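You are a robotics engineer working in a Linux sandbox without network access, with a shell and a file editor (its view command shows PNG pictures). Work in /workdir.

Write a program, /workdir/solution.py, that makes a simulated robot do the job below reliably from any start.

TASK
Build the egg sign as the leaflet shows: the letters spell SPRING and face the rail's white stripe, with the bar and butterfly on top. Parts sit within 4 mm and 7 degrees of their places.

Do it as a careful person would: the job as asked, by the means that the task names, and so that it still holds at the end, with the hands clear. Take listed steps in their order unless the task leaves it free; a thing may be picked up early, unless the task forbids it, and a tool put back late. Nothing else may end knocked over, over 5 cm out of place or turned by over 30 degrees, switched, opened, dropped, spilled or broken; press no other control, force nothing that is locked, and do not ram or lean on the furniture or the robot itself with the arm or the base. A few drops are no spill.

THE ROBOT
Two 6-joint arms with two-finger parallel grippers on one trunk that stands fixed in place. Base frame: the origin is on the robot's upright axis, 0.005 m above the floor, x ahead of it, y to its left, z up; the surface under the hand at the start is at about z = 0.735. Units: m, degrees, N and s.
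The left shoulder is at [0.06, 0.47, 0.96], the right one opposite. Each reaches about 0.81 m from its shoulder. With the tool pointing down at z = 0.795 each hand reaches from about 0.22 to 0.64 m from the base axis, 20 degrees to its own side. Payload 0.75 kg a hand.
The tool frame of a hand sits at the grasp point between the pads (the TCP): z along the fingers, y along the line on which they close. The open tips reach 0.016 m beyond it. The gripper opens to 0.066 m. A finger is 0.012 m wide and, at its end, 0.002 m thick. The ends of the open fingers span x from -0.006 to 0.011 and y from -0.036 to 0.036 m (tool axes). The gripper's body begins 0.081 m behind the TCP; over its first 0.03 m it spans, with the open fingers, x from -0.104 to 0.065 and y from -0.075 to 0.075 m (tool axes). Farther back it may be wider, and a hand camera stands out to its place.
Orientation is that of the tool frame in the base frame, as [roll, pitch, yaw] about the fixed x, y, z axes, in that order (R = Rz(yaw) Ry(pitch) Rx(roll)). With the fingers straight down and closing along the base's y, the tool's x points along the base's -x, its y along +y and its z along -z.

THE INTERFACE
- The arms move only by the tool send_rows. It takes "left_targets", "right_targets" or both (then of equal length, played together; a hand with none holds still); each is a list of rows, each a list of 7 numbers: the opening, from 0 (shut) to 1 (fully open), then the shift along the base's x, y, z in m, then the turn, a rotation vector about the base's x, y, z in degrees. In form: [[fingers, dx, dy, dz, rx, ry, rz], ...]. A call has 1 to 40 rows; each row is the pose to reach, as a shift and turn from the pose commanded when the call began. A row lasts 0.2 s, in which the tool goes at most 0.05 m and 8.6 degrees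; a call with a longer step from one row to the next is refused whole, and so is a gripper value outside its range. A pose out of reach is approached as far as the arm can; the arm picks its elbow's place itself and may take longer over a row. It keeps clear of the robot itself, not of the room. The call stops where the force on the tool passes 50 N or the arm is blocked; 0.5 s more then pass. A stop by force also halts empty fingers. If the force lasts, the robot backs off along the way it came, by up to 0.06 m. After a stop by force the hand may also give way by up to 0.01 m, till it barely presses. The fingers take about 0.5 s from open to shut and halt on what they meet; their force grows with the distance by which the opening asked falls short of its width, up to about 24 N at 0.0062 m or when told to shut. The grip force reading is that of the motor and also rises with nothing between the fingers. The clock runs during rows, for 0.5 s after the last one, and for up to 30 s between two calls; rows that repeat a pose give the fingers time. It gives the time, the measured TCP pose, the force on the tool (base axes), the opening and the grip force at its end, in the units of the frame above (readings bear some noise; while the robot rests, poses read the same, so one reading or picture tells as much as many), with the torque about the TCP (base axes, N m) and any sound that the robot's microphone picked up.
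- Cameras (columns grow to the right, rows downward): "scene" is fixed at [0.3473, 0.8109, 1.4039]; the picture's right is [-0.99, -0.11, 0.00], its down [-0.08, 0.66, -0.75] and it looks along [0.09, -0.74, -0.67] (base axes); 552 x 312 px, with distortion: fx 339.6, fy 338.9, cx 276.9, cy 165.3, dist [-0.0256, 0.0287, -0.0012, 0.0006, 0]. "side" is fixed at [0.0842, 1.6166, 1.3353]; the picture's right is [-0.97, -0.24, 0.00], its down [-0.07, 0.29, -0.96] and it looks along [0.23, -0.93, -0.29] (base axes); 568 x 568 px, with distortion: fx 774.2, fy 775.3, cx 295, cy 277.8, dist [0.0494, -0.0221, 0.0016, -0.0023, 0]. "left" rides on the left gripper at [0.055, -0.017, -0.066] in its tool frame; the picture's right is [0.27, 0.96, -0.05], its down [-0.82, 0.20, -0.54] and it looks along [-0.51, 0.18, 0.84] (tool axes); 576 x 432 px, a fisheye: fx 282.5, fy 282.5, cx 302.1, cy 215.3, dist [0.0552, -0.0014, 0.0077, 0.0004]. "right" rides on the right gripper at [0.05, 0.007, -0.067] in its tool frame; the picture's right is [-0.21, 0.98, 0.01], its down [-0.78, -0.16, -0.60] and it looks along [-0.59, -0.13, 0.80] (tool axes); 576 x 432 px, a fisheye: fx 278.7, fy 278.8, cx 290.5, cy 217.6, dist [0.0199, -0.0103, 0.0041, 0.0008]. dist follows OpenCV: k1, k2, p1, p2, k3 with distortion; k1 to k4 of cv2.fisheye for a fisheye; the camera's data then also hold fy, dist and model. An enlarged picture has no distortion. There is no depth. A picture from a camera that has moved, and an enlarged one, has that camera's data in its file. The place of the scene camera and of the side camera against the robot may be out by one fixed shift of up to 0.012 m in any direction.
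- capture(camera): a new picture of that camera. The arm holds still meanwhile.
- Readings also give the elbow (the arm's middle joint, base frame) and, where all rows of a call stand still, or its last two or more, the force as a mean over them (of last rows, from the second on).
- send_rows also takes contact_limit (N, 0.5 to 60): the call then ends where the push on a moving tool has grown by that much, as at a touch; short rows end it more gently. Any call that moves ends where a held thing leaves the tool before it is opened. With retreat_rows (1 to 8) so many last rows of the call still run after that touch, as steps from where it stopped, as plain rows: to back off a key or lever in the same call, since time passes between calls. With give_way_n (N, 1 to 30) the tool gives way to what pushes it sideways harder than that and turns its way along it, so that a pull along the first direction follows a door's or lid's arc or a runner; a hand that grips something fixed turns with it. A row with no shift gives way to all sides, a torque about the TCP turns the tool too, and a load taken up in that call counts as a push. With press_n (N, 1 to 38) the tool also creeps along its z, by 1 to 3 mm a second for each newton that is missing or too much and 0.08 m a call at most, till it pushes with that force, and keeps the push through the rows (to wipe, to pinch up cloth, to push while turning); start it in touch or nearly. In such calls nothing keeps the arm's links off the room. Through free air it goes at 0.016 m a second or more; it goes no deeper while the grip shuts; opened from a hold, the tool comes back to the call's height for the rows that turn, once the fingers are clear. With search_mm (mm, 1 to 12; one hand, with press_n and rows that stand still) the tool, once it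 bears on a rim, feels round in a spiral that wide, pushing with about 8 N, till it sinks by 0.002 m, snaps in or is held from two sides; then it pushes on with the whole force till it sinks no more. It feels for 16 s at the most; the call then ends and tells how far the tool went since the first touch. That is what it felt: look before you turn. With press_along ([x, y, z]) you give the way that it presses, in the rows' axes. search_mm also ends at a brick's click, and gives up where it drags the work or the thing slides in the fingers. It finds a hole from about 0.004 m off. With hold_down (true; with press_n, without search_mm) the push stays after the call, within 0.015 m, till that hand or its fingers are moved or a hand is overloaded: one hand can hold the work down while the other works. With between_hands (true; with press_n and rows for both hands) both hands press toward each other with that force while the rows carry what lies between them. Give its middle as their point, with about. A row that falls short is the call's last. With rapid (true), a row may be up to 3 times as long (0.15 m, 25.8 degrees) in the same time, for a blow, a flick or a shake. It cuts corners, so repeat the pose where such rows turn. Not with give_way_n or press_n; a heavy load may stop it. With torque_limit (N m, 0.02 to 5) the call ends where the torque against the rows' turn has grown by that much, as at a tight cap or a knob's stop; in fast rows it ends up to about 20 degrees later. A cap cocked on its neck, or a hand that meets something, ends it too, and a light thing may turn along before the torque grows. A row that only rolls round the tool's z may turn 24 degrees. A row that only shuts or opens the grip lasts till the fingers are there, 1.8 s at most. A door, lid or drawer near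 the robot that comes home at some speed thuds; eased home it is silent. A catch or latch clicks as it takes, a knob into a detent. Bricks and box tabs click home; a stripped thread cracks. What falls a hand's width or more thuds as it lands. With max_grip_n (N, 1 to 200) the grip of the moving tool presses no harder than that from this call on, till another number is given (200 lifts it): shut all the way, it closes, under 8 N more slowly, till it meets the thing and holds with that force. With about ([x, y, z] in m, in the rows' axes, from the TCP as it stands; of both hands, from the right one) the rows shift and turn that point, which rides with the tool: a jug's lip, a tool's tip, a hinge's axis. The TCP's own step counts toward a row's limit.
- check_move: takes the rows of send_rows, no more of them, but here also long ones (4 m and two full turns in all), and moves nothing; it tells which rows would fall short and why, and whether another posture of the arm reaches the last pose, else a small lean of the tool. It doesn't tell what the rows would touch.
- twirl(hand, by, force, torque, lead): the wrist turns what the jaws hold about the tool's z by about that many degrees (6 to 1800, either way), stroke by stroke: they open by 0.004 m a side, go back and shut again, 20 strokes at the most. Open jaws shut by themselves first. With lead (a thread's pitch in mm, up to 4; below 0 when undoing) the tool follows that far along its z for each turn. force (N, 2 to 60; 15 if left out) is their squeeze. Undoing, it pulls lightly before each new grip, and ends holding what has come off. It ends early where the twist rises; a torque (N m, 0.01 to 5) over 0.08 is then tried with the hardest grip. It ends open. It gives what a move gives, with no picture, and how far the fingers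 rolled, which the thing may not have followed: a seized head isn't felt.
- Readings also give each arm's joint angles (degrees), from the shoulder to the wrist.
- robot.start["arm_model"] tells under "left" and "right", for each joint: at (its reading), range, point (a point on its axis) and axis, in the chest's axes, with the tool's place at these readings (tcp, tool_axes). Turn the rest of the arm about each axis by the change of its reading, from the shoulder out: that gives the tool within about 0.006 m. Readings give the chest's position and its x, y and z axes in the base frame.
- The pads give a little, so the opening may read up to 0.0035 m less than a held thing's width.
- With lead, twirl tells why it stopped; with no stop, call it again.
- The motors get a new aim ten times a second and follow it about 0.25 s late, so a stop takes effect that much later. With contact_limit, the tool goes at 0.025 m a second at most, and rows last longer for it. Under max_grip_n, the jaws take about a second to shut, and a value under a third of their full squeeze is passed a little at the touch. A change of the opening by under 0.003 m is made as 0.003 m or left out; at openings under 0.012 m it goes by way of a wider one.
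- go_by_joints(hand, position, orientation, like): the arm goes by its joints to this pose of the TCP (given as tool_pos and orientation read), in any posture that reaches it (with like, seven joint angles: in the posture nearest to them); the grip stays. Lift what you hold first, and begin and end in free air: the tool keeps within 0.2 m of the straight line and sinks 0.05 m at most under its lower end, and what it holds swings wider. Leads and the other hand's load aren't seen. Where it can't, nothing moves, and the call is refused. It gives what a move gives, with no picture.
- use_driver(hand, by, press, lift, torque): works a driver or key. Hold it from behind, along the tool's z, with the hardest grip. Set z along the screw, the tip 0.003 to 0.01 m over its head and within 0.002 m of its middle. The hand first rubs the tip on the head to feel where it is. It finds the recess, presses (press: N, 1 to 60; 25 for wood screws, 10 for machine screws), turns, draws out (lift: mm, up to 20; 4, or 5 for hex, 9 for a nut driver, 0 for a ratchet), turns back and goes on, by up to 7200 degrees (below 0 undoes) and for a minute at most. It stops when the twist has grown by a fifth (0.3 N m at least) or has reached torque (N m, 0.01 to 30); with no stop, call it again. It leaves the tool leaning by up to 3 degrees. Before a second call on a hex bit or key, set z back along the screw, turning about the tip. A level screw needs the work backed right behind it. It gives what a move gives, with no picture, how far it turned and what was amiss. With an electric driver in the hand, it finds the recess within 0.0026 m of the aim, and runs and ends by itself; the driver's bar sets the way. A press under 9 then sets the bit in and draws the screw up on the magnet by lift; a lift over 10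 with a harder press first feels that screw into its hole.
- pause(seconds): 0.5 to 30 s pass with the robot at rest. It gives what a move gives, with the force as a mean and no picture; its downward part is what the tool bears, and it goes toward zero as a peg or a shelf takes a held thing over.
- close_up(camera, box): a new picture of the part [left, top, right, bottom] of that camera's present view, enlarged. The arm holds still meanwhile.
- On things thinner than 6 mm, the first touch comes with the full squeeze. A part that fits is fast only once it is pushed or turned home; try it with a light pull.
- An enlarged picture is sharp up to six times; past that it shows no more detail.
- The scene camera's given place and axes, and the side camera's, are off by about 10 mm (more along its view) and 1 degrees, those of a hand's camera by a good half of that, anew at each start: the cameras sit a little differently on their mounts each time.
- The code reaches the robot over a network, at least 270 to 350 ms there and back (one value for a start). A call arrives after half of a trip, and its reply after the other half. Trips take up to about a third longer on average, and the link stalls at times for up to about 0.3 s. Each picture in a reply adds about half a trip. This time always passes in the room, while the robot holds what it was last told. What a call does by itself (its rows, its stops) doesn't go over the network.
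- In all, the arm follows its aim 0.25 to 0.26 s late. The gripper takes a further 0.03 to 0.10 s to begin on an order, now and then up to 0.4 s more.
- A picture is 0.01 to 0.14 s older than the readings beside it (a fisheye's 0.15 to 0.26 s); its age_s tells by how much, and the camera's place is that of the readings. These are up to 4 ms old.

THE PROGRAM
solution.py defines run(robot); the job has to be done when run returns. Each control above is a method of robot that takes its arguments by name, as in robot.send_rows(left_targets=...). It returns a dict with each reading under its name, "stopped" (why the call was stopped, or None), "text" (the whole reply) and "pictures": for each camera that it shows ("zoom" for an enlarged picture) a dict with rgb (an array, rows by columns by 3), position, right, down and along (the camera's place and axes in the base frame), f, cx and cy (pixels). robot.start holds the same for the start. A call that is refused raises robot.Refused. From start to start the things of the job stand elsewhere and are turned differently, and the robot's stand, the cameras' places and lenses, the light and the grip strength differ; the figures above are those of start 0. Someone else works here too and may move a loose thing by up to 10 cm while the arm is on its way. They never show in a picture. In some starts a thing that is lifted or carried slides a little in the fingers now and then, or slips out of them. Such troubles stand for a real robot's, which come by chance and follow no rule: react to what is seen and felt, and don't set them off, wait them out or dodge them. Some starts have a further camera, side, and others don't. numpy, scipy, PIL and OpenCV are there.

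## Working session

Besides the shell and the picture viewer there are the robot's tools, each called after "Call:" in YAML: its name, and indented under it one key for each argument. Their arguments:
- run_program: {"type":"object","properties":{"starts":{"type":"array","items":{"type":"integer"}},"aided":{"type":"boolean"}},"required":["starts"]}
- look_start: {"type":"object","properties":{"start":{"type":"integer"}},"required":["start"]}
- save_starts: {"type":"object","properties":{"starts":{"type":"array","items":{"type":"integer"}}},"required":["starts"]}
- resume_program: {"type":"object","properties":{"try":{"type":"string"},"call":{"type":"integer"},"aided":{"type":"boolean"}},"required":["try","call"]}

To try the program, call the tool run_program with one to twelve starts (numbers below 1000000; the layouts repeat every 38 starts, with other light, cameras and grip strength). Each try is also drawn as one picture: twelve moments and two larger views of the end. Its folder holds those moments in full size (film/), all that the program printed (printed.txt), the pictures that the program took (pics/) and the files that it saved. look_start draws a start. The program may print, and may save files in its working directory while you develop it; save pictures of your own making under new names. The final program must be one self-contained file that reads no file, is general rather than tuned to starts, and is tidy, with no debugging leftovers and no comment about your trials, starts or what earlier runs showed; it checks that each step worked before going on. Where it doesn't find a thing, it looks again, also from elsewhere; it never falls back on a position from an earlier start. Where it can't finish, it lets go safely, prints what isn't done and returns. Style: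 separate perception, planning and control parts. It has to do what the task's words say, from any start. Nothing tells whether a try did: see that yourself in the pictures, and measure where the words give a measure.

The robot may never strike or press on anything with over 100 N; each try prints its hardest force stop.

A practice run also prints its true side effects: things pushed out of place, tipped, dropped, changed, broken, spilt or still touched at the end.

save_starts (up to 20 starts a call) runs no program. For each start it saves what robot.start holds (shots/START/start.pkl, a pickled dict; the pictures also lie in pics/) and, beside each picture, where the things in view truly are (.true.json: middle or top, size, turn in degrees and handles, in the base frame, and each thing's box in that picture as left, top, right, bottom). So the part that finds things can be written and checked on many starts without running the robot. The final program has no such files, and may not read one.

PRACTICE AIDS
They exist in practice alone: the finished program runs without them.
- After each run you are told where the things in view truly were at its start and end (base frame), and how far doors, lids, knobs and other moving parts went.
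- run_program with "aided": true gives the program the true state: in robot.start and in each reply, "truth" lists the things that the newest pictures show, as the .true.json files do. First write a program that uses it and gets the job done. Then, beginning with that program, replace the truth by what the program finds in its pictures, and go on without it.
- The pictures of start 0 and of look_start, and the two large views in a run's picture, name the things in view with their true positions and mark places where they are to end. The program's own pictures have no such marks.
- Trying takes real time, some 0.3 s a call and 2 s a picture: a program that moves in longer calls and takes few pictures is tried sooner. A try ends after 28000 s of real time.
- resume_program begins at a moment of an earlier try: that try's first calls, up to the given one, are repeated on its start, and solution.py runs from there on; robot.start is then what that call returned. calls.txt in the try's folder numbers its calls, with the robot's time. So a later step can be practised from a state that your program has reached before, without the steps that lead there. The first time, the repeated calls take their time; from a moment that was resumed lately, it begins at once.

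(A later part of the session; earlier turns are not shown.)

Call:
run_program:
  starts: [0]
  aided: true

```text
start 0: the program ran to its end; ended at 11 s after 11 calls; force stops 0; side effects: none; picture: runs/004_start0/film.png
truly, at the start (base frame, m): slotted sign rail middle [0.473, 0.08, 0.749], turned -149.0 degrees; top bar middle [0.44, 0.433, 0.759], turned 170.0 degrees; wooden butterfly middle [0.534, 0.336, 0.788], turned -99.0 degrees; beaded spindle middle [0.334, 0.367, 0.815], turned -84.0 degrees; beaded spindle middle [0.429, 0.352, 0.815], turned 118.0 degrees; letter egg middle [0.447, -0.198, 0.783], turned -91.0 degrees; letter egg middle [0.319, -0.195, 0.783], turned -96.0 degrees; letter egg middle [0.316, -0.352, 0.783], turned -91.0 degrees; letter egg middle [0.445, -0.277, 0.783], turned -91.0 degrees; letter egg middle [0.317, -0.274, 0.783], turned 89.0 degrees; letter egg middle [0.443, -0.356, 0.783], turned 89.0 degrees; letter board middle [0.392, -0.276, 0.748], turned -91.0 degrees; spindle board middle [0.456, 0.386, 0.751], turned -99.0 degrees; spray bottle middle [0.668, -0.303, 0.87], turned -35.0 degrees
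truly, at the end (base frame, m): slotted sign rail middle [0.473, 0.08, 0.749], turned -149.0 degrees; top bar middle [0.44, 0.433, 0.759], turned 170.0 degrees; wooden butterfly middle [0.534, 0.336, 0.788], turned -99.0 degrees; beaded spindle middle [0.334, 0.367, 0.815], turned -84.0 degrees; beaded spindle middle [0.429, 0.352, 0.815], turned 118.0 degrees; letter egg middle [0.447, -0.198, 0.783], turned -91.0 degrees; letter egg middle [0.319, -0.195, 0.783], turned -96.0 degrees; letter egg middle [0.316, -0.352, 0.783], turned -91.0 degrees; letter egg middle [0.445, -0.277, 0.783], turned -91.0 degrees; letter egg middle [0.317, -0.274, 0.783], turned 89.0 degrees; letter egg middle [0.443, -0.356, 0.783], turned 89.0 degrees; letter board middle [0.392, -0.276, 0.748], turned -91.0 degrees; spindle board middle [0.456, 0.386, 0.751], turned -99.0 degrees; spray bottle middle [0.668, -0.303, 0.87], turned -35.0 degrees
6, 2.2, 0.2]
right_moment: [-0.06, 0.01, 0.01]
right_opening: 0.0659
right_finger_force: 0.1
right_joint angles: [32.7, 9.9, 0.0, 113.9, -6.7, 48.5, 36.8]
right_elbow: [0.153, -0.411, 1.2451]
right joints allow a turn about the tool's z of: [140.0, -210.0]
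chest position: [0.0, -0.0001, 0.9599]
chest axes: [[1.0, 0.0, 0.0], [0.0, 1.0, 0.0], [0.0, 0.0, 1.0]]
{'position': array([ 0.3342, -0.2687,  0.9391]), 'right': array([0.2059, 0.9783, 0.0249]), 'down': array([ 0.6708, -0.1597,  0.7243]), 'along': array([ 0.7126, -0.1324, -0.689 ]), 'f': 419.4, 'cx': 264.9, 'cy': 402.1, 'age_s': 0.235, 'rgb': (576, 576, 3)} 1.50 times; it has an f, cx and cy of its own
MOVE left [0.43, 0.35, 0.96] [180.   0. 180.] 1.160339117050171 ['stopped', 'text', 'clock', 'left_tool_pos', 'left_orientation', 'left_force', 'left_moment', 'left_opening', 'left_finger_force', 'left_joint angles', 'left_elbow', 'right_tool_pos', 'right_orientation', 'right_force', 'right_moment', 'right_opening', 'right_finger_force', 'right_joint angles', 'right_elbow', "left joints allow a turn about the tool's z of", 'chest position', 'chest axes', 'truth', 'pictures'] []
clock: 9.7
left_tool_pos: [0.428, 0.3485, 0.9655]
left_orientation: [-179.6, 0.2, -179.8]
left_force: [-0.2, -0.7, 1.2]
left_moment: [0.0, 0.05, 0.02]
left_opening: 0.0659
left_finger_force: 0.0
left_joint angles: [18.1, 7.6, 0.0, 98.7, 0.3, 73.5, 18.2]
left_elbow: [0.154, 0.4389, 1.2491]
right_tool_pos: [0.3946, -0.2756, 0.8818]
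right_orientation: [179.8, 9.4, -180.0]
right_force: [2.4, 2.0, -0.8]
right_moment: [-0.06, 0.0, 0.01]
right_opening: 0.0659
right_finger_force: 0.1
right_joint angles: [32.7, 9.7, 0.0, 114.1, -6.6, 48.4, 36.7]
right_elbow: [0.1521, -0.4109, 1.2461]
left joints allow a turn about the tool's z of: [190.0, -150.0]
chest position: [0.0, -0.0001, 0.9599]
chest axes: [[1.0, 0.0, 0.0], [0.0, 1.0, 0.0], [0.0, 0.0, 1.0]]
{'position': array([0.0842, 1.6166, 1.3353]), 'right': array([-0.9706, -0.2405,  0.    ]), 'down': array([-0.0708,  0.2858, -0.9557]), 'along': array([ 0.2299, -0.9276, -0.2945]), 'f': 2752.2, 'cx': 372.4, 'cy': -42.2, 'age_s': 0.131, 'rgb': (568, 568, 3)} 3.55 times; it has an f, cx and cy of its own
{'position': array([0.3473, 0.8109, 1.4039]), 'right': array([-0.9934, -0.1146,  0.    ]), 'down': array([-0.0763,  0.6615, -0.7461]), 'along': array([ 0.0855, -0.7412, -0.6659]), 'f': 1246.4, 'cx': 356.9, 'cy': 130.4, 'age_s': 0.129, 'rgb': (315, 552, 3)} 3.67 times; it has an f, cx and cy of its own
```

```bash
cd /workdir/runs/004_start0; ls . pics; head -c 3500 printed.txt | cut -c1-900; cat calls.txt | cut -c1-200
```

```text
.:
calls.txt
film
film.png
pics
printed.txt
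solution.py

pics:
000_left.json
000_left.png
000_right.json
000_right.png
000_scene.json
000_scene.png
000_side.json
000_side.png
002_right.json
002_right.png
003_zoom.json
003_zoom.png
004_zoom.json
004_zoom.png
007_right.json
007_right.png
008_zoom.json
008_zoom.png
010_left.json
010_left.png
011_zoom.json
011_zoom.png
012_zoom.json
012_zoom.png
/workdir/runs/004_start0 ['.link', 'solution.py', 'printed.txt', 'pics'] ['Refused', 'start']
[{'name': 'slotted sign rail', 'centre': [0.473, 0.08, 0.749], 'size': [0.362, 0.08, 0.028], 'yaw': -149.0, 'tilt': 0, 'foot_top_z': [0.735, 0.763]}, {'name': 'top bar', 'centre': [0.44, 0.433, 0.759], 'size': [0.357, 0.026, 0.015], 'yaw': 170.0, 'tilt': 0, 'foot_top_z': [0.752, 0.767]}, {'name': 'wooden butterfly', 'centre': [0.534, 0.336, 0.788], 'size': [0.061, 0.009, 0.06], 'yaw': -99.0, 'tilt': 0, 'foot_top_z': [0.757, 0.818]}, {'name': 'beaded spindle', 'centre': [0.334, 0.367, 0.815], 'size': [0.017, 0.017, 0.136], 'yaw': -84.0, 'tilt': 0, 'foot_top_z': [0.747, 0.883]}, {'name': 'beaded spindle', 'centre': [0.429, 0.352, 0.815], 'size': [0.017, 0.017, 0.136], 'yaw': 118.0, 'tilt': 0, 'foot_top_z': [0.747, 0.883]}, {'name': 'letter egg', 'centre': [0.447, -0.198, 0.783], 'size': [0.045, 0.01, 0.074], 'yaw': -91.0, 'tilt': 0, 'foot_top_z': [0.747, 0.82]}, {'name': 'letter egg', 'cen
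MOVE right [0.47, -0.05, 1.0] [180.  30. 180.] 0.7714211940765381 ['stopped', 'text', 'clock', 'left_tool_pos', 'left_orientation', 'left_force', 'left_moment', 'left_opening', 'left_finger_force', 'left_joint angles', 'left_elbow', 'right_tool_pos', 'right_orientation', 'right_force', 'right_moment', 'right_opening', 'right_finger_force', 'right_joint angles', 'right_elbow', "right joints allow a turn about the tool's z of", 'chest position', 'chest axes', 'truth', 'pictures'] []
clock: 1.9
left_tool_pos: [0.3089, 0.1726, 1.0831]
left_orientation: [179.1, -1.0, 179.9]
left_force: [0.4, 1.5, -0.6]
left_moment: [0.0, -0.07, 0.0]
left_opening: 0.0659
left_finger_force: 0.0
left_joint angles: [50.0, 6.8, 0.0, 77.1, 0.2, 97.4, 49.8]
left_elbow: [0.121, 0.398, 1.2509]
right_tool_pos: [0.4685, -0.0556, 0.9963]
right_orientation: [-179.4, 29.2, -179.3]
right_force: [-2.9, -4.5, -1.0]
right_moment: [-0.01, 0.08, 0.05]
right_opening: 0.0659
right_finger_force: 0.0
right_joint angles: [53.2, 34.5, 0.0, 56.1, -24.2, 72.7, 56.4]
right_elbow: [0.191, -0.2949, 1.1739]
right joints allow a turn about the tool's z of: [110.0, -230.0]
chest position: [0.0, -0.0001, 0.9599]
chest axes: [[1.0, 0.0, 0.0], [0.0, 1.0, 0.0], [0.0, 0.0, 1.0]]
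taken ['stopped', 'text', 'taken', 'truth', 'pictures']
{'position': array([ 0.3927, -0.0486,  1.0304]), 'right': array([0.1779, 0.9806, 0.0828]), 'do
1 1.9 s send_rows
2 2.2 s capture
3 2.7 s close_up
4 3.2 s close_up
5 6.0 s send_rows
6 6.3 s capture
7 6.8 s close_up
8 9.7 s send_rows
9 10.0 s capture
10 10.5 s close_up
11 11.0 s close_up
```

View /workdir/runs/004_start0/film.png

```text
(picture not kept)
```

```bash
cd /workdir; cat > dev/mont.py <<'E'
import cv2,sys,numpy as np
def mont(ims,out='/workdir/dev/m.png',cols=3,w=None):
    ims=[cv2.imread(i) if isinstance(i,str) else i for i in ims]
    ims=[i if i.ndim==3 else cv2.cvtColor(i,cv2.COLOR_GRAY2BGR) for i in ims]
    if w: ims=[cv2.resize(i,(w,int(i.shape[0]*w/i.shape[1])),interpolation=cv2.INTER_AREA if w<i.shape[1] else cv2.INTER_CUBIC) for i in ims]
    W=max(i.shape[1] for i in ims); rows=[]
    for k in range(0,len(ims),cols):
        r=ims[k:k+cols]; H=max(i.shape[0] for i in r)
        c=np.zeros((H,W*cols,3),np.uint8)
        for j,i in enumerate(r): c[:i.shape[0],j*W:j*W+i.shape[1]]=i
        rows.append(c)
    cv2.imwrite(out,np.vstack(rows))
if __name__=='__main__':
    mont(sys.argv[3:],cols=int(sys.argv[1]),w=int(sys.argv[2]))
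E
cd runs/004_start0/pics; python3 /workdir/dev/mont.py 3 0 002_right.png 003_zoom.png 004_zoom.png 010_left.png 011_zoom.png 012_zoom.png
```

```text
(no output)
```

View /workdir/dev/m.png

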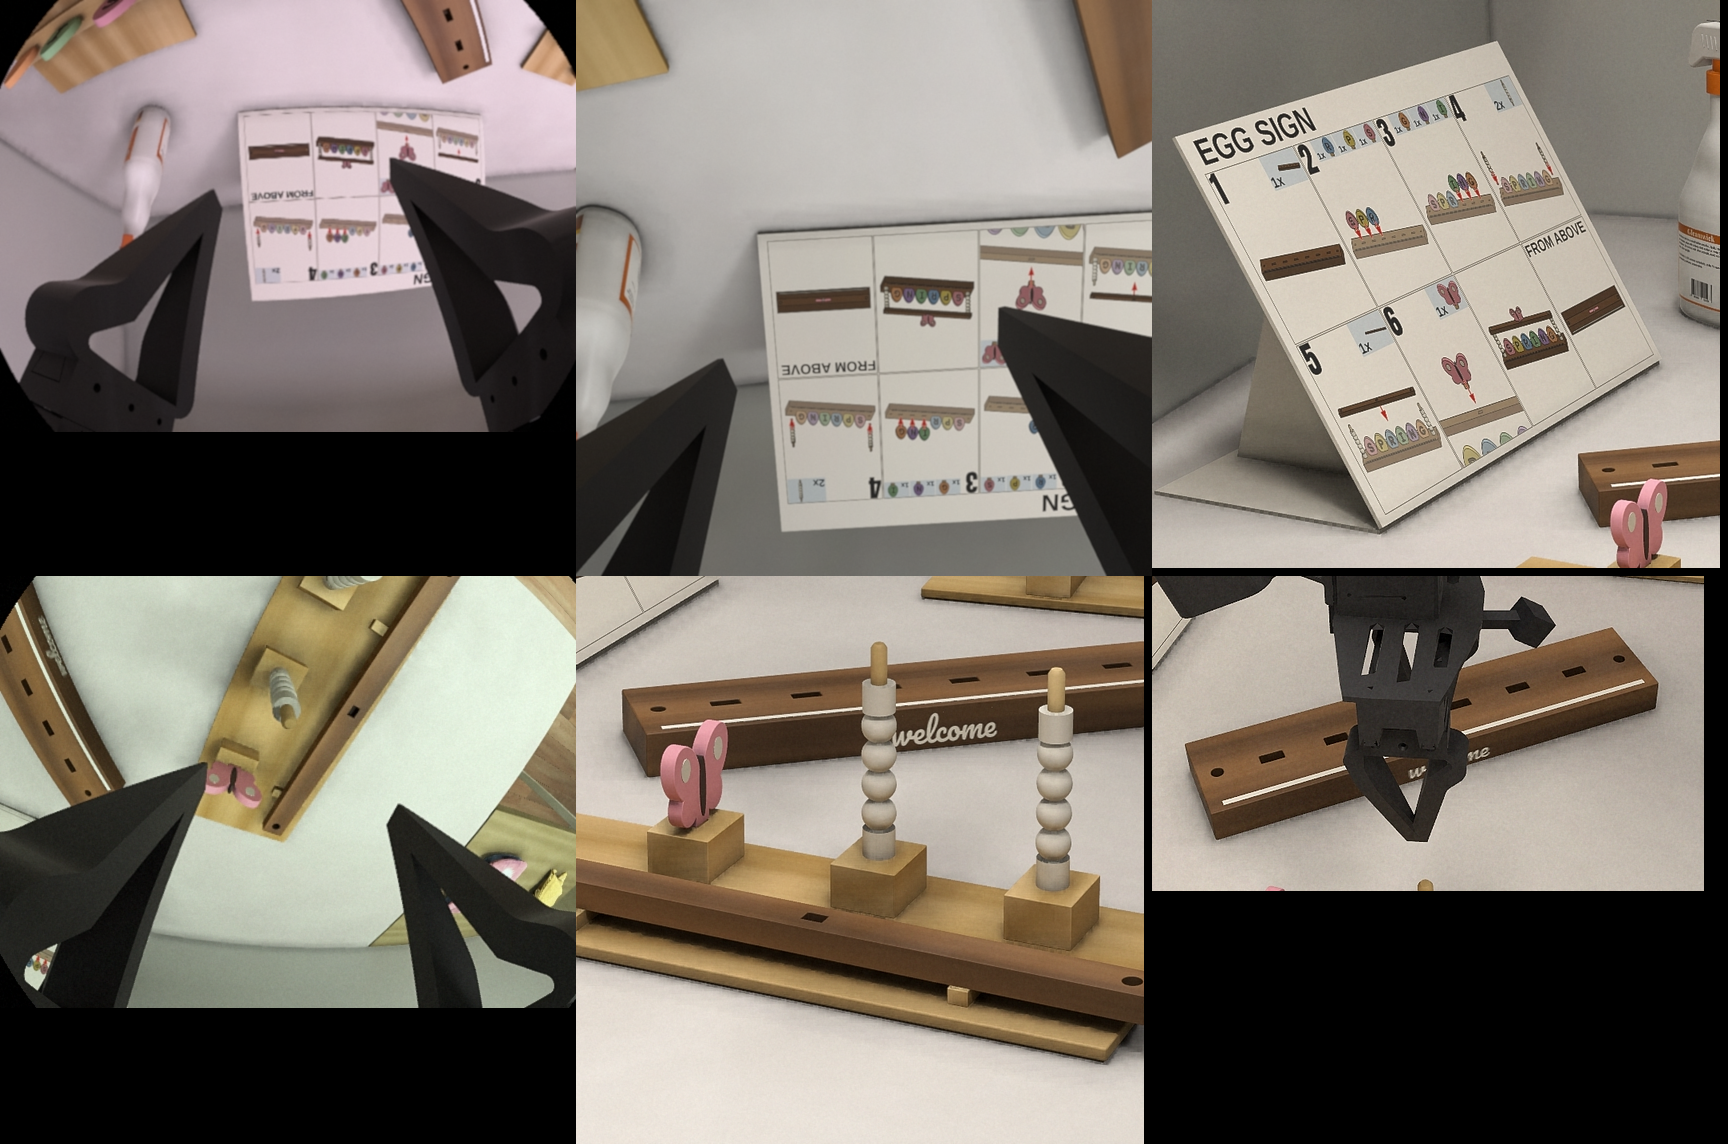

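```bash
cd /workdir; cat > dev/xl.py <<'E'
# helpers for exploring programs
import numpy as np, pickle, cv2, time
from scipy.spatial.transform import Rotation as Rot
np.set_printoptions(precision=4,suppress=True,linewidth=200)
def down(yaw, pitch=0):
    return Rot.from_euler('z',yaw,degrees=True)*Rot.from_euler('y',-pitch,degrees=True)*Rot.from_matrix(np.diag([-1.,1,-1]))
def proj(p,X):
    R=np.array([p['right'],p['down'],p['along']]); c=(np.atleast_2d(X)-p['position'])@R.T
    x=c[:,:2]/c[:,2:]; r=np.linalg.norm(x,axis=1,keepdims=True)
    if p.get('model')=='fisheye':
        t=np.arctan(r);k=p['dist']; x=x/r*t*(1+k[0]*t**2+k[1]*t**4+k[2]*t**6+k[3]*t**8)
    elif 'dist' in p:
        k=p['dist']; x=x*(1+k[0]*r**2+k[1]*r**4)
    return x*[p['f'],p.get('fy',p['f'])]+[p['cx'],p['cy']]
class X:
    def __init__(s,robot):
        s.r=robot; s.s=robot.start; s.o=robot.start; s.log=[]; s.g={'left':1,'right':1}; s.truth=s.s.get('truth')
        s.cmd={h:list(s.pose(h)) for h in('left','right')}; s.pics=dict(s.s['pictures'])
    def pose(s,h): return np.array(s.o[h+'_tool_pos']),Rot.from_euler('xyz',s.o[h+'_orientation'],degrees=True)
    def T(s,n): return [t for t in s.truth if t['name']==n]
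    def rows(s,h,rows,**k):
        s.o=s.r.send_rows(**{h+'_targets':[[float(v) for v in r] for r in rows]},**k)
        if s.o['stopped']: print('STOP',s.o['stopped'])
        return s.o
    def move(s,h,p=None,R=None,g=None,step=.03,hold=0,**k):
        p=s.cmd[h][0] if p is None else np.array(p,float); R=s.cmd[h][1] if R is None else R
        if g is not None: s.g[h]=g
        d=p-s.cmd[h][0]; r=(R*s.cmd[h][1].inv()).as_rotvec(degrees=True)
        n=int(max(np.linalg.norm(d)/step,np.linalg.norm(r)/8))+1
        s.rows(h,[[s.g[h],*(d*min(i,n)/n),*(r*min(i,n)/n)] for i in range(1,n+1+hold)],**k)
        s.cmd[h]=[p,R]; q,Q=s.pose(h)
        print(h,'cmd',p,'err',((q-p)*1e3).round(1),(Q*R.inv()).as_rotvec(degrees=True).round(1),'F',s.o[h+'_force'],'open',s.o[h+'_opening'],s.o[h+'_finger_force'],s.o['clock'])
    def keep(s,o,c,tag):
        p=list(o['pictures'].values())[0]; s.truth=o.get('truth')
        s.log.append(dict(tag=tag,cam=c,pic=p,truth=s.truth,read={k:v for k,v in s.o.items() if k not in('pictures','truth')})); return p
    def cap(s,c,tag=''):
        s.pics[c]=s.keep(s.r.capture(camera=c),c,tag); return s.pics[c]
    def zoombox(s,c,b,tag=''): return s.keep(s.r.close_up(camera=c,box=[float(v) for v in b]),c,tag)
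    def zoom(s,c,P,size,tag=''):
        p=s.pics[c]; u=proj(p,P)[0]; w=size/2*p['f']/np.linalg.norm(P-p['position']); H,W=p['rgb'].shape[:2]
        try: return s.zoombox(c,[max(0,u[0]-w),max(0,u[1]-w),min(W,u[0]+w),min(H,u[1]+w)],tag)
        except s.r.Refused as e: print('refused',e)
    def save(s): pickle.dump(s.log,open('log.pkl','wb'))
E
cat > solution.py <<'E'
import sys; sys.path.insert(0,'/workdir/dev')
from xl import *
def run(robot):
    x=X(robot)
    def pick(h,p,yaw,tag,size,dz):
        p=np.array(p)
        x.move(h,p+[0,0,.09],down(yaw),g=.6); x.cap(h,tag+'above')
        x.move(h,p,step=.01); x.cap(h,tag+'at')
        x.move(h,g=0,hold=4); x.cap(h,tag+'shut')
        x.move(h,p+[0,0,.07],step=.005); x.cap(h,tag+'lift')
        x.zoom('side',p+[0,0,.07+dz],size,tag); x.zoom('scene',p+[0,0,.07+dz],size,tag)
        x.move(h,R=down(yaw-np.sign(yaw+.1)*90))
        x.zoom('side',p+[0,0,.07+dz],size,tag); x.zoom('scene',p+[0,0,.07+dz],size,tag)
        print([t for t in x.truth if np.linalg.norm(np.array(t['centre'])[:2]-p[:2])<.03])
        x.move(h,R=down(yaw))
        x.move(h,p+[0,0,.02],step=.01)
        x.move(h,p,step=.002,contact_limit=15)
        x.cmd[h]=list(x.pose(h))
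        x.move(h,g=.6,hold=3); x.move(h,p+[0,0,.12])
    pick('right',[.447,-.198,.806],89,'egg',.15,-.01)
    pick('left',[.534,.336,.808],81,'fly',.12,-.01)
    pick('left',[.429,.352,.856],0,'sp',.17,-.035)
    x.save()
E
```

```text
(no output)
```

Call:
run_program:
  starts: [0]
  aided: true

```text
start 0: the program ran to its end; ended at 91 s after 54 calls; force stops 0; side effects: none; picture: runs/005_start0/film.png
truly, at the start (base frame, m): slotted sign rail middle [0.473, 0.08, 0.749], turned -149.0 degrees; top bar middle [0.44, 0.433, 0.759], turned 170.0 degrees; wooden butterfly middle [0.534, 0.336, 0.788], turned -99.0 degrees; beaded spindle middle [0.334, 0.367, 0.815], turned -84.0 degrees; beaded spindle middle [0.429, 0.352, 0.815], turned 118.0 degrees; letter egg middle [0.447, -0.198, 0.783], turned -91.0 degrees; letter egg middle [0.319, -0.195, 0.783], turned -96.0 degrees; letter egg middle [0.316, -0.352, 0.783], turned -91.0 degrees; letter egg middle [0.445, -0.277, 0.783], turned -91.0 degrees; letter egg middle [0.317, -0.274, 0.783], turned 89.0 degrees; letter egg middle [0.443, -0.356, 0.783], turned 89.0 degrees; letter board middle [0.392, -0.276, 0.748], turned -91.0 degrees; spindle board middle [0.456, 0.386, 0.751], turned -99.0 degrees; spray bottle middle [0.668, -0.303, 0.87], turned -35.0 degrees
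truly, at the end (base frame, m): slotted sign rail middle [0.473, 0.08, 0.749], turned -149.0 degrees; top bar middle [0.431, 0.439, 0.759], turned 169.0 degrees; wooden butterfly middle [0.532, 0.341, 0.798], turned -96.0 degrees; beaded spindle middle [0.325, 0.375, 0.815], turned -85.0 degrees; beaded spindle middle [0.388, 0.282, 0.745], turned -50.0 degrees; letter egg middle [0.446, -0.199, 0.798], turned -89.0 degrees; letter egg middle [0.313, -0.201, 0.783], turned -95.0 degrees; letter egg middle [0.311, -0.358, 0.783], turned -91.0 degrees; letter egg middle [0.439, -0.281, 0.783], turned -91.0 degrees; letter egg middle [0.312, -0.279, 0.783], turned 89.0 degrees; letter egg middle [0.438, -0.36, 0.783], turned 89.0 degrees; letter board middle [0.386, -0.28, 0.748], turned -91.0 degrees; spindle board middle [0.446, 0.392, 0.751], turned -100.0 degrees; spray bottle middle [0.668, -0.303, 0.87], turned -35.0 degrees; egg sign leaflet middle [0.811, 0.034, 0.868], turned -99.0 degrees
3.8
left cmd [0.534 0.336 0.808] err [-5.2 -1.   2.2] [ 0.7 -0.3 -0.3] F [0.3, -0.6, 0.8] open 0.04 0.2 37.0
left cmd [0.534 0.336 0.808] err [-5.4 -0.4  0.9] [ 0.9 -0.2 -0.1] F [-1.3, 1.0, 2.5] open 0.0079 23.9 39.5
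left cmd [0.534 0.336 0.878] err [ -7.1   0.4 -14. ] [ 1.3  1.5 -0.1] F [0.2, -0.5, -1.0] open 0.0079 24.2 43.8
left cmd [0.534 0.336 0.878] err [-6.7 -0.6 -8.7] [-0.3  1.8  0.1] F [-1.2, -0.4, 0.0] open 0.0079 24.0 48.5
[{'name': 'wooden butterfly', 'centre': [0.528, 0.338, 0.848], 'size': [0.061, 0.009, 0.06], 'yaw': 175.0, 'tilt': 9, 'foot_top_z': [0.814, 0.883]}]
left cmd [0.534 0.336 0.878] err [-4.6  3.9 -8.5] [1.  1.1 0. ] F [2.0, 0.1, -0.9] open 0.0079 24.0 52.9
left cmd [0.534 0.336 0.828] err [-1.6  1.   3.7] [ 0.7 -0.2 -0. ] F [0.6, 0.2, 1.1] open 0.0079 23.8 54.9
left cmd [0.534 0.336 0.808] err [-0.6  0.9 10.7] [ 0.7 -0.6 -0.1] F [-2.4, 0.7, 13.1] open 0.0079 24.2 57.9
left cmd [0.5334 0.3369 0.8187] err [-1.8  0.8 -7.9] [0.1 0.2 0. ] F [0.1, 0.5, 0.8] open 0.04 0.1 59.8
left cmd [0.534 0.336 0.928] err [ -4.2   3.2 -23.5] [0.7 2.3 0.5] F [0.3, -0.6, -1.7] open 0.04 0.1 61.4
left cmd [0.429 0.352 0.946] err [  1.5   2.7 -13.7] [-0.   1.6  0.6] F [2.8, 0.0, 0.2] open 0.04 0.0 64.6
left cmd [0.429 0.352 0.856] err [-0.6 -0.7 -4.7] [-0.2  0.6  0.1] F [-0.7, 0.6, 1.6] open 0.04 0.1 67.7
left cmd [0.429 0.352 0.856] err [-0.5 -0.6 -5.2] [-0.2  0.5  0.2] F [0.7, -1.2, 1.8] open 0.0158 24.0 70.2
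left cmd [0.429 0.352 0.926] err [ -4.9   0.7 -17.5] [0.3 2.4 0.3] F [0.0, -0.3, -2.2] open 0.0158 24.4 74.3
left cmd [0.429 0.352 0.926] err [ -4.5   2.  -16.1] [0.7 2.4 0.7] F [1.2, -0.6, -0.8] open 0.0158 23.5 79.1
[{'name': 'beaded spindle', 'centre': [0.425, 0.368, 0.876], 'size': [0.017, 0.017, 0.136], 'yaw': 27.0, 'tilt': 5, 'foot_top_z': [0.807, 0.944]}]
left cmd [0.429 0.352 0.926] err [ -3.5   0.7 -14.5] [ 0.2  2.  -0.3] F [1.1, -0.3, -0.3] open 0.0158 23.9 83.3
left cmd [0.429 0.352 0.876] err [ 0.  -0.8 -4.4] [-0.1  0.8 -0.3] F [-0.1, -0.5, 5.0] open 0.0158 24.0 85.2
STOP stopped in row 9 (left hand): the force on the tool changed by as much as was asked; the commanded pose now lies on the row's line, as far along as the tool got
left cmd [0.429 0.352 0.856] err [ 6.4 -3.2 15.8] [-0.9 -1.4 -0.1] F [1.5, -1.1, 3.6] open 0.0155 24.3 87.7
left cmd [0.4354 0.3488 0.8718] err [0. 0. 0.] [0. 0. 0.] F [1.0, 0.3, 1.0] open 0.0392 0.1 89.5
left cmd [0.429 0.352 0.976] err [-0.2  0.1 -8.1] [0.5 1.4 0.1] F [-0.8, 0.7, -1.6] open 0.0392 0.1 91.2
```

```bash
cd /workdir; head -14 runs/005_start0/printed.txt | cut -c1-220; python3 - <<'E'
import sys,pickle;sys.path.insert(0,'dev')
from mont import mont
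L=pickle.load(open('runs/005_start0/log.pkl','rb'))
print([(i,l['tag'],l['cam']) for i,l in enumerate(L)])
mont([l['pic']['rgb'][...,::-1] for l in L if l['cam']=='side'],cols=3)
mont([l['pic']['rgb'][...,::-1] for l in L if l['cam'] in('left','right')],'dev/m0.png',cols=4,w=420)
E
```

```text
right cmd [ 0.447 -0.198  0.896] err [-4.3 -0.5  4.8] [ 0.3  1.7 -0.3] F [-0.1, -0.2, 1.0] open 0.04 0.0 3.1
right cmd [ 0.447 -0.198  0.806] err [-3.2  0.   6.4] [ 0.3  1.6 -0.2] F [-0.9, 0.6, 1.7] open 0.04 0.0 6.2
right cmd [ 0.447 -0.198  0.806] err [-3.2  0.3  5.9] [ 0.4  1.5 -0.2] F [1.8, 0.6, 1.2] open 0.0086 24.0 8.8
right cmd [ 0.447 -0.198  0.876] err [ -8.2  -2.4 -11.3] [-0.6  3.5 -0. ] F [0.3, -0.6, -2.2] open 0.0086 24.1 13.1
right cmd [ 0.447 -0.198  0.876] err [-2.5 -2.4 -6.8] [-0.1  1.1  0.5] F [3.6, 2.8, -1.7] open 0.0086 24.5 17.8
[{'name': 'letter egg', 'centre': [0.446, -0.201, 0.841], 'size': [0.045, 0.01, 0.074], 'yaw': -179.0, 'tilt': 5, 'foot_top_z': [0.803, 0.879]}]
right cmd [ 0.447 -0.198  0.876] err [-6.8 -2.  -2.4] [-0.3  2.8 -0.3] F [-2.0, -1.7, -0.7] open 0.0086 23.8 22.2
right cmd [ 0.447 -0.198  0.826] err [-1.5  1.3  5.4] [ 0.3  1.8 -0.2] F [1.2, 0.2, 0.6] open 0.0086 23.8 24.2
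STOP stopped in row 10 (right hand): the force on the tool changed by as much as was asked; the commanded pose now lies on the row's line, as far along as the tool got
right cmd [ 0.447 -0.198  0.806] err [-1.8  0.2 20.7] [ 0.2  1.9 -0.1] F [-2.2, -2.3, -0.3] open 0.0086 24.1 27.1
right cmd [ 0.4452 -0.1978  0.8267] err [ 0.6  0.4 -0.2] [ 0.2 -0.2 -0.1] F [-0.4, 0.4, 0.0] open 0.0396 0.1 28.9
right cmd [ 0.447 -0.198  0.926] err [  0.    1.9 -10.8] [-0.3  0.8  0.3] F [0.6, 0.3, -2.0] open 0.0396 0.1 30.6
left cmd [0.534 0.336 0.898] err [-7.  -0.7  0.6] [ 0.7  0.7 -0.6] F [-4.4, 2.1, 0.2] open 0.04 0.1 33.8
left cmd [0.534 0.336 0.808] err [-5.2 -1.   2.2] [ 0.7 -0.3 -0.3] F [0.3, -0.6, 0.8] open 0.04 0.2 37.0
[(0, 'eggabove', 'right'), (1, 'eggat', 'right'), (2, 'eggshut', 'right'), (3, 'egglift', 'right'), (4, 'egg', 'side'), (5, 'egg', 'scene'), (6, 'egg', 'side'), (7, 'egg', 'scene'), (8, 'flyabove', 'left'), (9, 'flyat', 'left'), (10, 'flyshut', 'left'), (11, 'flylift', 'left'), (12, 'fly', 'side'), (13, 'fly', 'scene'), (14, 'fly', 'side'), (15, 'fly', 'scene'), (16, 'spabove', 'left'), (17, 'spat', 'left'), (18, 'spshut', 'left'), (19, 'splift', 'left'), (20, 'sp', 'side'), (21, 'sp', 'scene'), (22, 'sp', 'side'), (23, 'sp', 'scene')]
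```

View /workdir/dev/m.png

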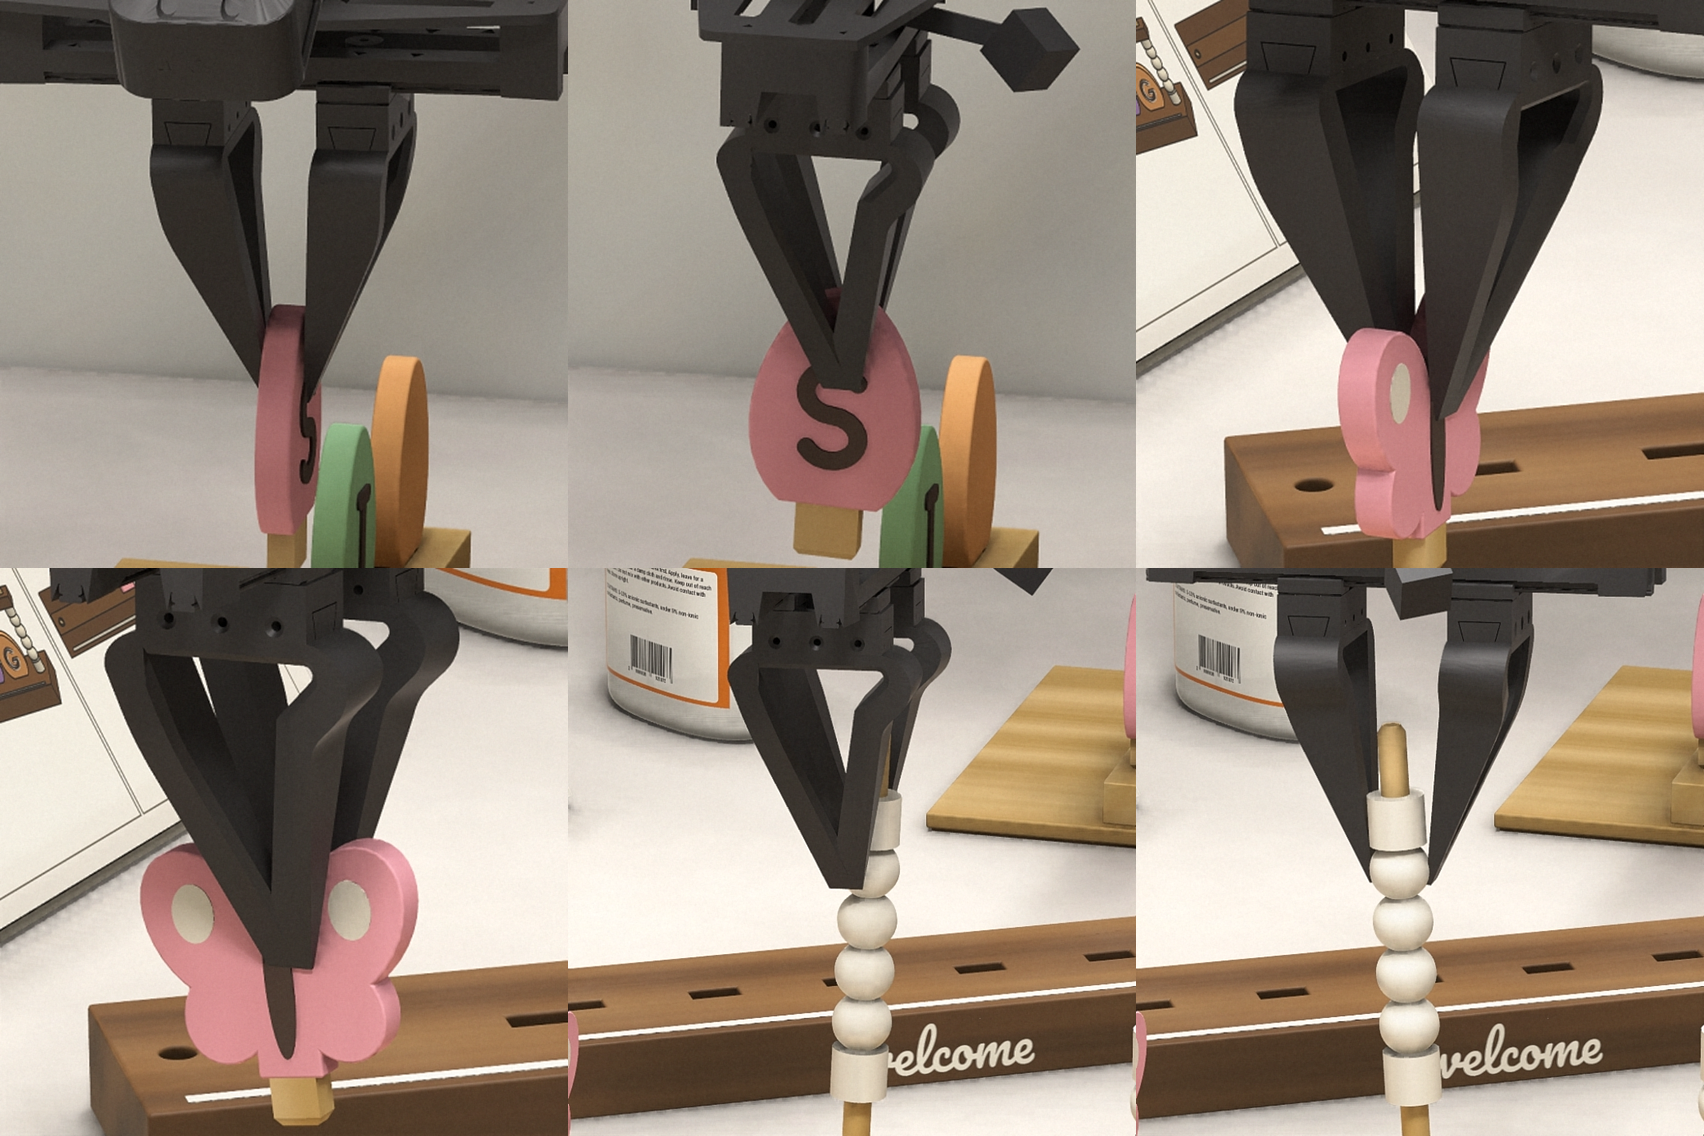

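View /workdir/dev/m0.png

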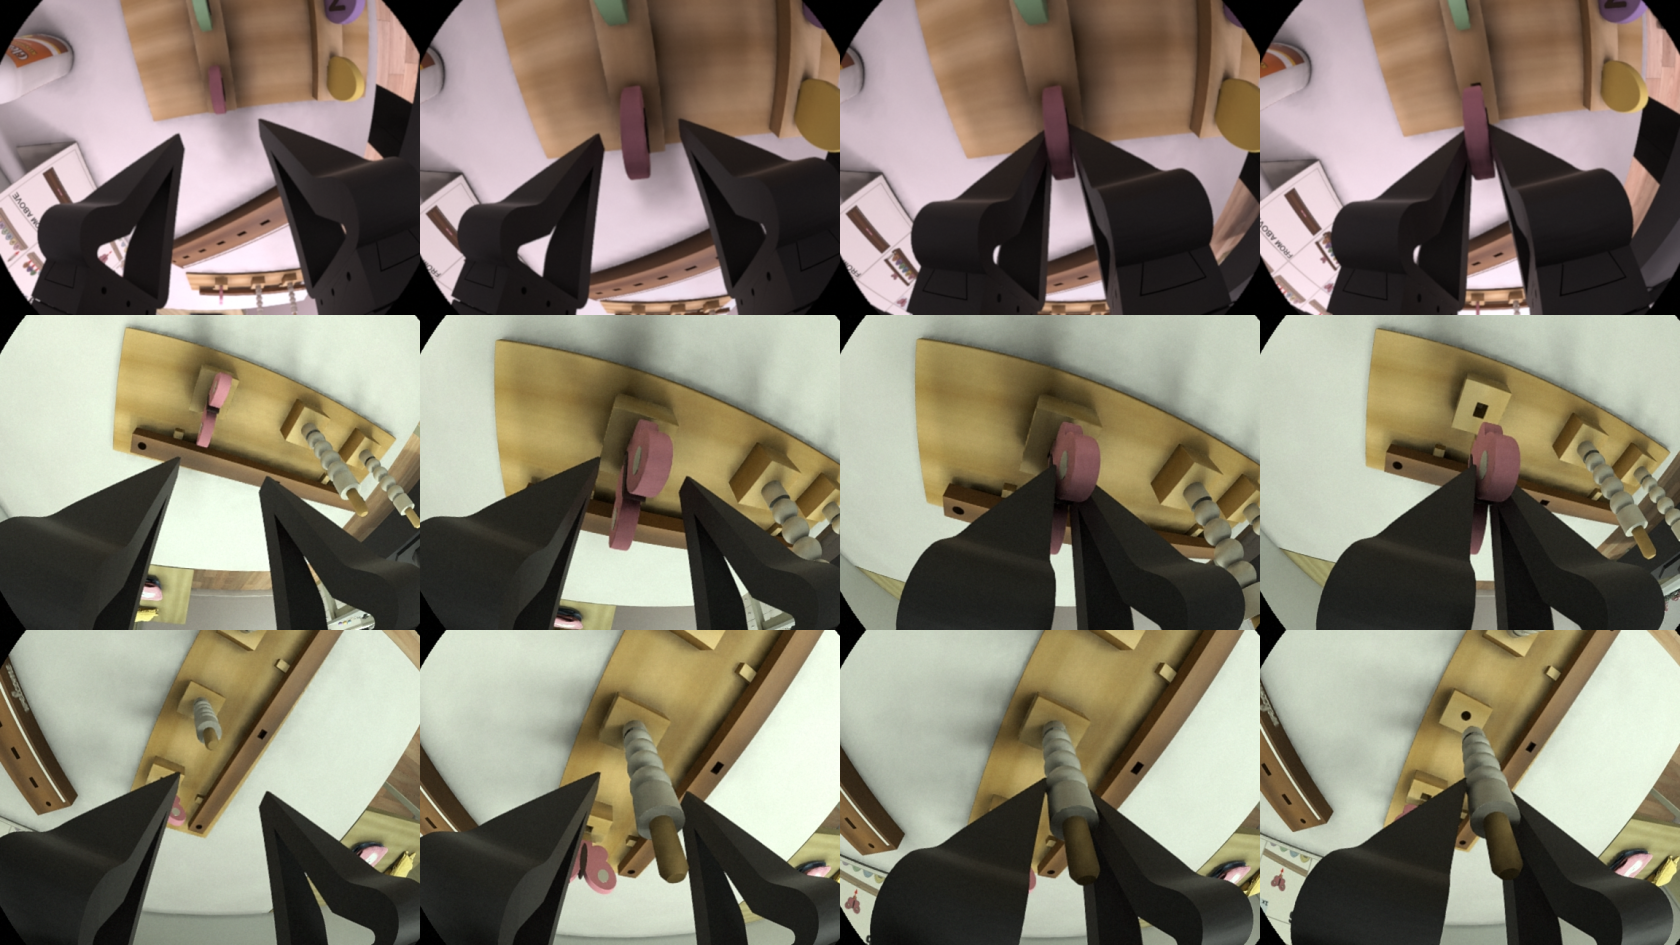

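```bash
cd /workdir; cat >> dev/xl.py <<'E'
J6=[0,1,3,4,5,6]
def T4(R,p):
    T=np.eye(4);T[:3,:3]=R;T[:3,3]=p;return T
class Kin:
    def __init__(s,start,h):
        m=start['arm_model'][h]; c=np.array(start['chest position'])
        s.q0=np.array(m['at'])[J6]; s.pt=np.array(m['point'])[J6]+c; a=np.array(m['axis'])[J6]; s.ax=a/np.linalg.norm(a,axis=1,keepdims=True)
        s.T0=T4(Rot.from_matrix(np.array(m['tool_axes']).T).as_matrix(),np.array(m['tcp'])+c)
    def fk(s,q,jac=False):
        T=np.eye(4);A=[];P=[]
        Rs=Rot.from_rotvec(s.ax*np.radians(q-s.q0)[:,None]).as_matrix()
        for i in range(6):
            A.append(T[:3,:3]@s.ax[i]);P.append(T[:3,:3]@s.pt[i]+T[:3,3])
            T=T@T4(Rs[i],s.pt[i]-Rs[i]@s.pt[i])
        T=T@s.T0
        if jac: A=np.array(A); return T,np.vstack([np.cross(A,T[:3,3]-np.array(P)).T,A.T])
        return T
    def ik(s,G,q):
        q=np.array(q,float)
        for _ in range(30):
            T,J=s.fk(q,True); e=np.r_[G[:3,3]-T[:3,3],Rot.from_matrix(G[:3,:3]@T[:3,:3].T).as_rotvec()]
            q+=np.degrees(np.linalg.solve(J.T@J+1e-6*np.eye(6),J.T@e))
            if np.abs(e).max()<1e-7:break
        return q
def readT(o,h): return T4(Rot.from_euler('xyz',o[h+'_orientation'],degrees=True).as_matrix(),o[h+'_tool_pos'])
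def readq(o,h): return np.array(o[h+'_joint angles'])[J6]
E
python3 - <<'E'
import sys,pickle;sys.path.insert(0,'dev')
from xl import *
L=pickle.load(open('runs/005_start0/log.pkl','rb')); st=pickle.load(open('shots/0/start.pkl','rb'))
for l in L:
    h=l['cam']
    if h in('left','right'):
        K=Kin(st,h);o=l['read'];T=K.fk(readq(o,h));G=readT(o,h)
        p=l['pic'];C=np.linalg.inv(G)@T4(np.array([p['right'],p['down'],p['along']]).T,p['position'])
        print(h,((T-G)[:3,3]*1e3).round(1),(K.ik(G,readq(o,h))-readq(o,h)).round(2),C[:3,3],C[:3,2])
E
cat > solution.py <<'E'
import sys; sys.path.insert(0,'/workdir/dev')
from xl import *
def run(robot):
    x=X(robot); h='right'; K=Kin(x.s,h)
    x.move('left',[.3,.45,1.08])
    x.move(h,[.47,.07,.87],down(31),g=1)
    q0=K.ik(T4(x.cmd[h][1].as_matrix(),x.cmd[h][0]),readq(x.o,h)); rec=[]
    for j in range(6):
        amp=[2,2,2.5,5,4,5][j]
        for k,a in enumerate(np.r_[np.linspace(0,1,5)[1:],np.linspace(1,-1,13)[1:],np.linspace(-1,1,13)[1:],0]):
            q=q0.copy();q[j]+=a*amp;T=K.fk(q)
            x.move(h,T[:3,3],Rot.from_matrix(T[:3,:3]))
            rec.append((j,q,K.ik(readT(x.o,h),q),{k:v for k,v in x.o.items() if k!='pictures'}))
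            if k%3==0: x.cap(h,f'j{j}')
    pickle.dump(rec,open('rec.pkl','wb'))
    rng=np.random.default_rng(0)
    for h in('right','left'):
        for i in range(22):
            yaw=rng.uniform(-100,100)+(40 if h=='right' else -40); t=rng.uniform(-.12,.12)
            c=np.array([.473,.08,.763])+t*np.array([.857,.515,0]); R=down(yaw,rng.uniform(-25,10))*Rot.from_euler('x',rng.uniform(-12,12),degrees=True)
            p=c-R.apply([-.3,0,.95])*rng.uniform(.08,.22)
            x.move(h,p,R); x.cap(h,'rand')
            if i%5==0: x.zoombox(h,[140,30,430,280],'z')
        x.move(h,[.3,-.4 if h=='right' else .4,1.08],down(0))
    x.save()
E
```

```text
right [ 0.2 -0.1  0.4] [ 0.04  0.04  0.03 -0.03 -0.03  0.09] [ 0.05    0.007  -0.0665] [-0.5899 -0.1331  0.7965]
right [ 0.1 -0.5  0. ] [ 0.04  0.01 -0.01  0.03 -0.04  0.1 ] [ 0.0497  0.007  -0.0667] [-0.5892 -0.1347  0.7967]
right [-0.  -0.5  0.1] [ 0.06  0.01  0.   -0.04 -0.09  0.1 ] [ 0.0498  0.0069 -0.0668] [-0.5893 -0.1347  0.7966]
right [-0.1 -0.5 -0.4] [ 0.02  0.04 -0.14  0.04  0.09  0.  ] [ 0.0501  0.0073 -0.0663] [-0.5891 -0.1352  0.7968]
left [-0.1 -0.1 -0.6] [-0.02 -0.05 -0.02  0.02  0.03  0.08] [ 0.0551 -0.0162 -0.0654] [-0.5061  0.182   0.8431]
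left [-0.3 -0.4 -0.2] [-0.06 -0.01 -0.03  0.01  0.02 -0.  ] [ 0.0554 -0.0156 -0.0648] [-0.5071  0.1827  0.8423]
left [-0.4 -0.3 -0.6] [-0.04 -0.07 -0.01 -0.   -0.01  0.03] [ 0.0555 -0.0157 -0.0658] [-0.5058  0.1829  0.843 ]
left [-0.2 -0.2 -0.1] [-0.03  0.01 -0.04  0.01  0.02 -0.07] [ 0.0552 -0.0158 -0.0658] [-0.5069  0.182   0.8425]
left [ 0.2  0.2 -0. ] [ 0.03  0.02 -0.03  0.02  0.07 -0.01] [ 0.0556 -0.0155 -0.0659] [-0.5079  0.1836  0.8416]
left [-0.4 -0.3 -0.6] [-0.04 -0.05 -0.06 -0.03  0.05 -0.06] [ 0.0552 -0.0157 -0.0655] [-0.5079  0.1831  0.8418]
left [-0.1 -0.2 -0.1] [-0.05 -0.04  0.04  0.03 -0.05 -0.05] [ 0.0552 -0.0156 -0.0657] [-0.5067  0.1835  0.8424]
left [-0.1  0.1 -0.7] [ 0.01 -0.09 -0.02  0.    0.02  0.05] [ 0.0551 -0.0157 -0.0658] [-0.5067  0.1833  0.8424]
```

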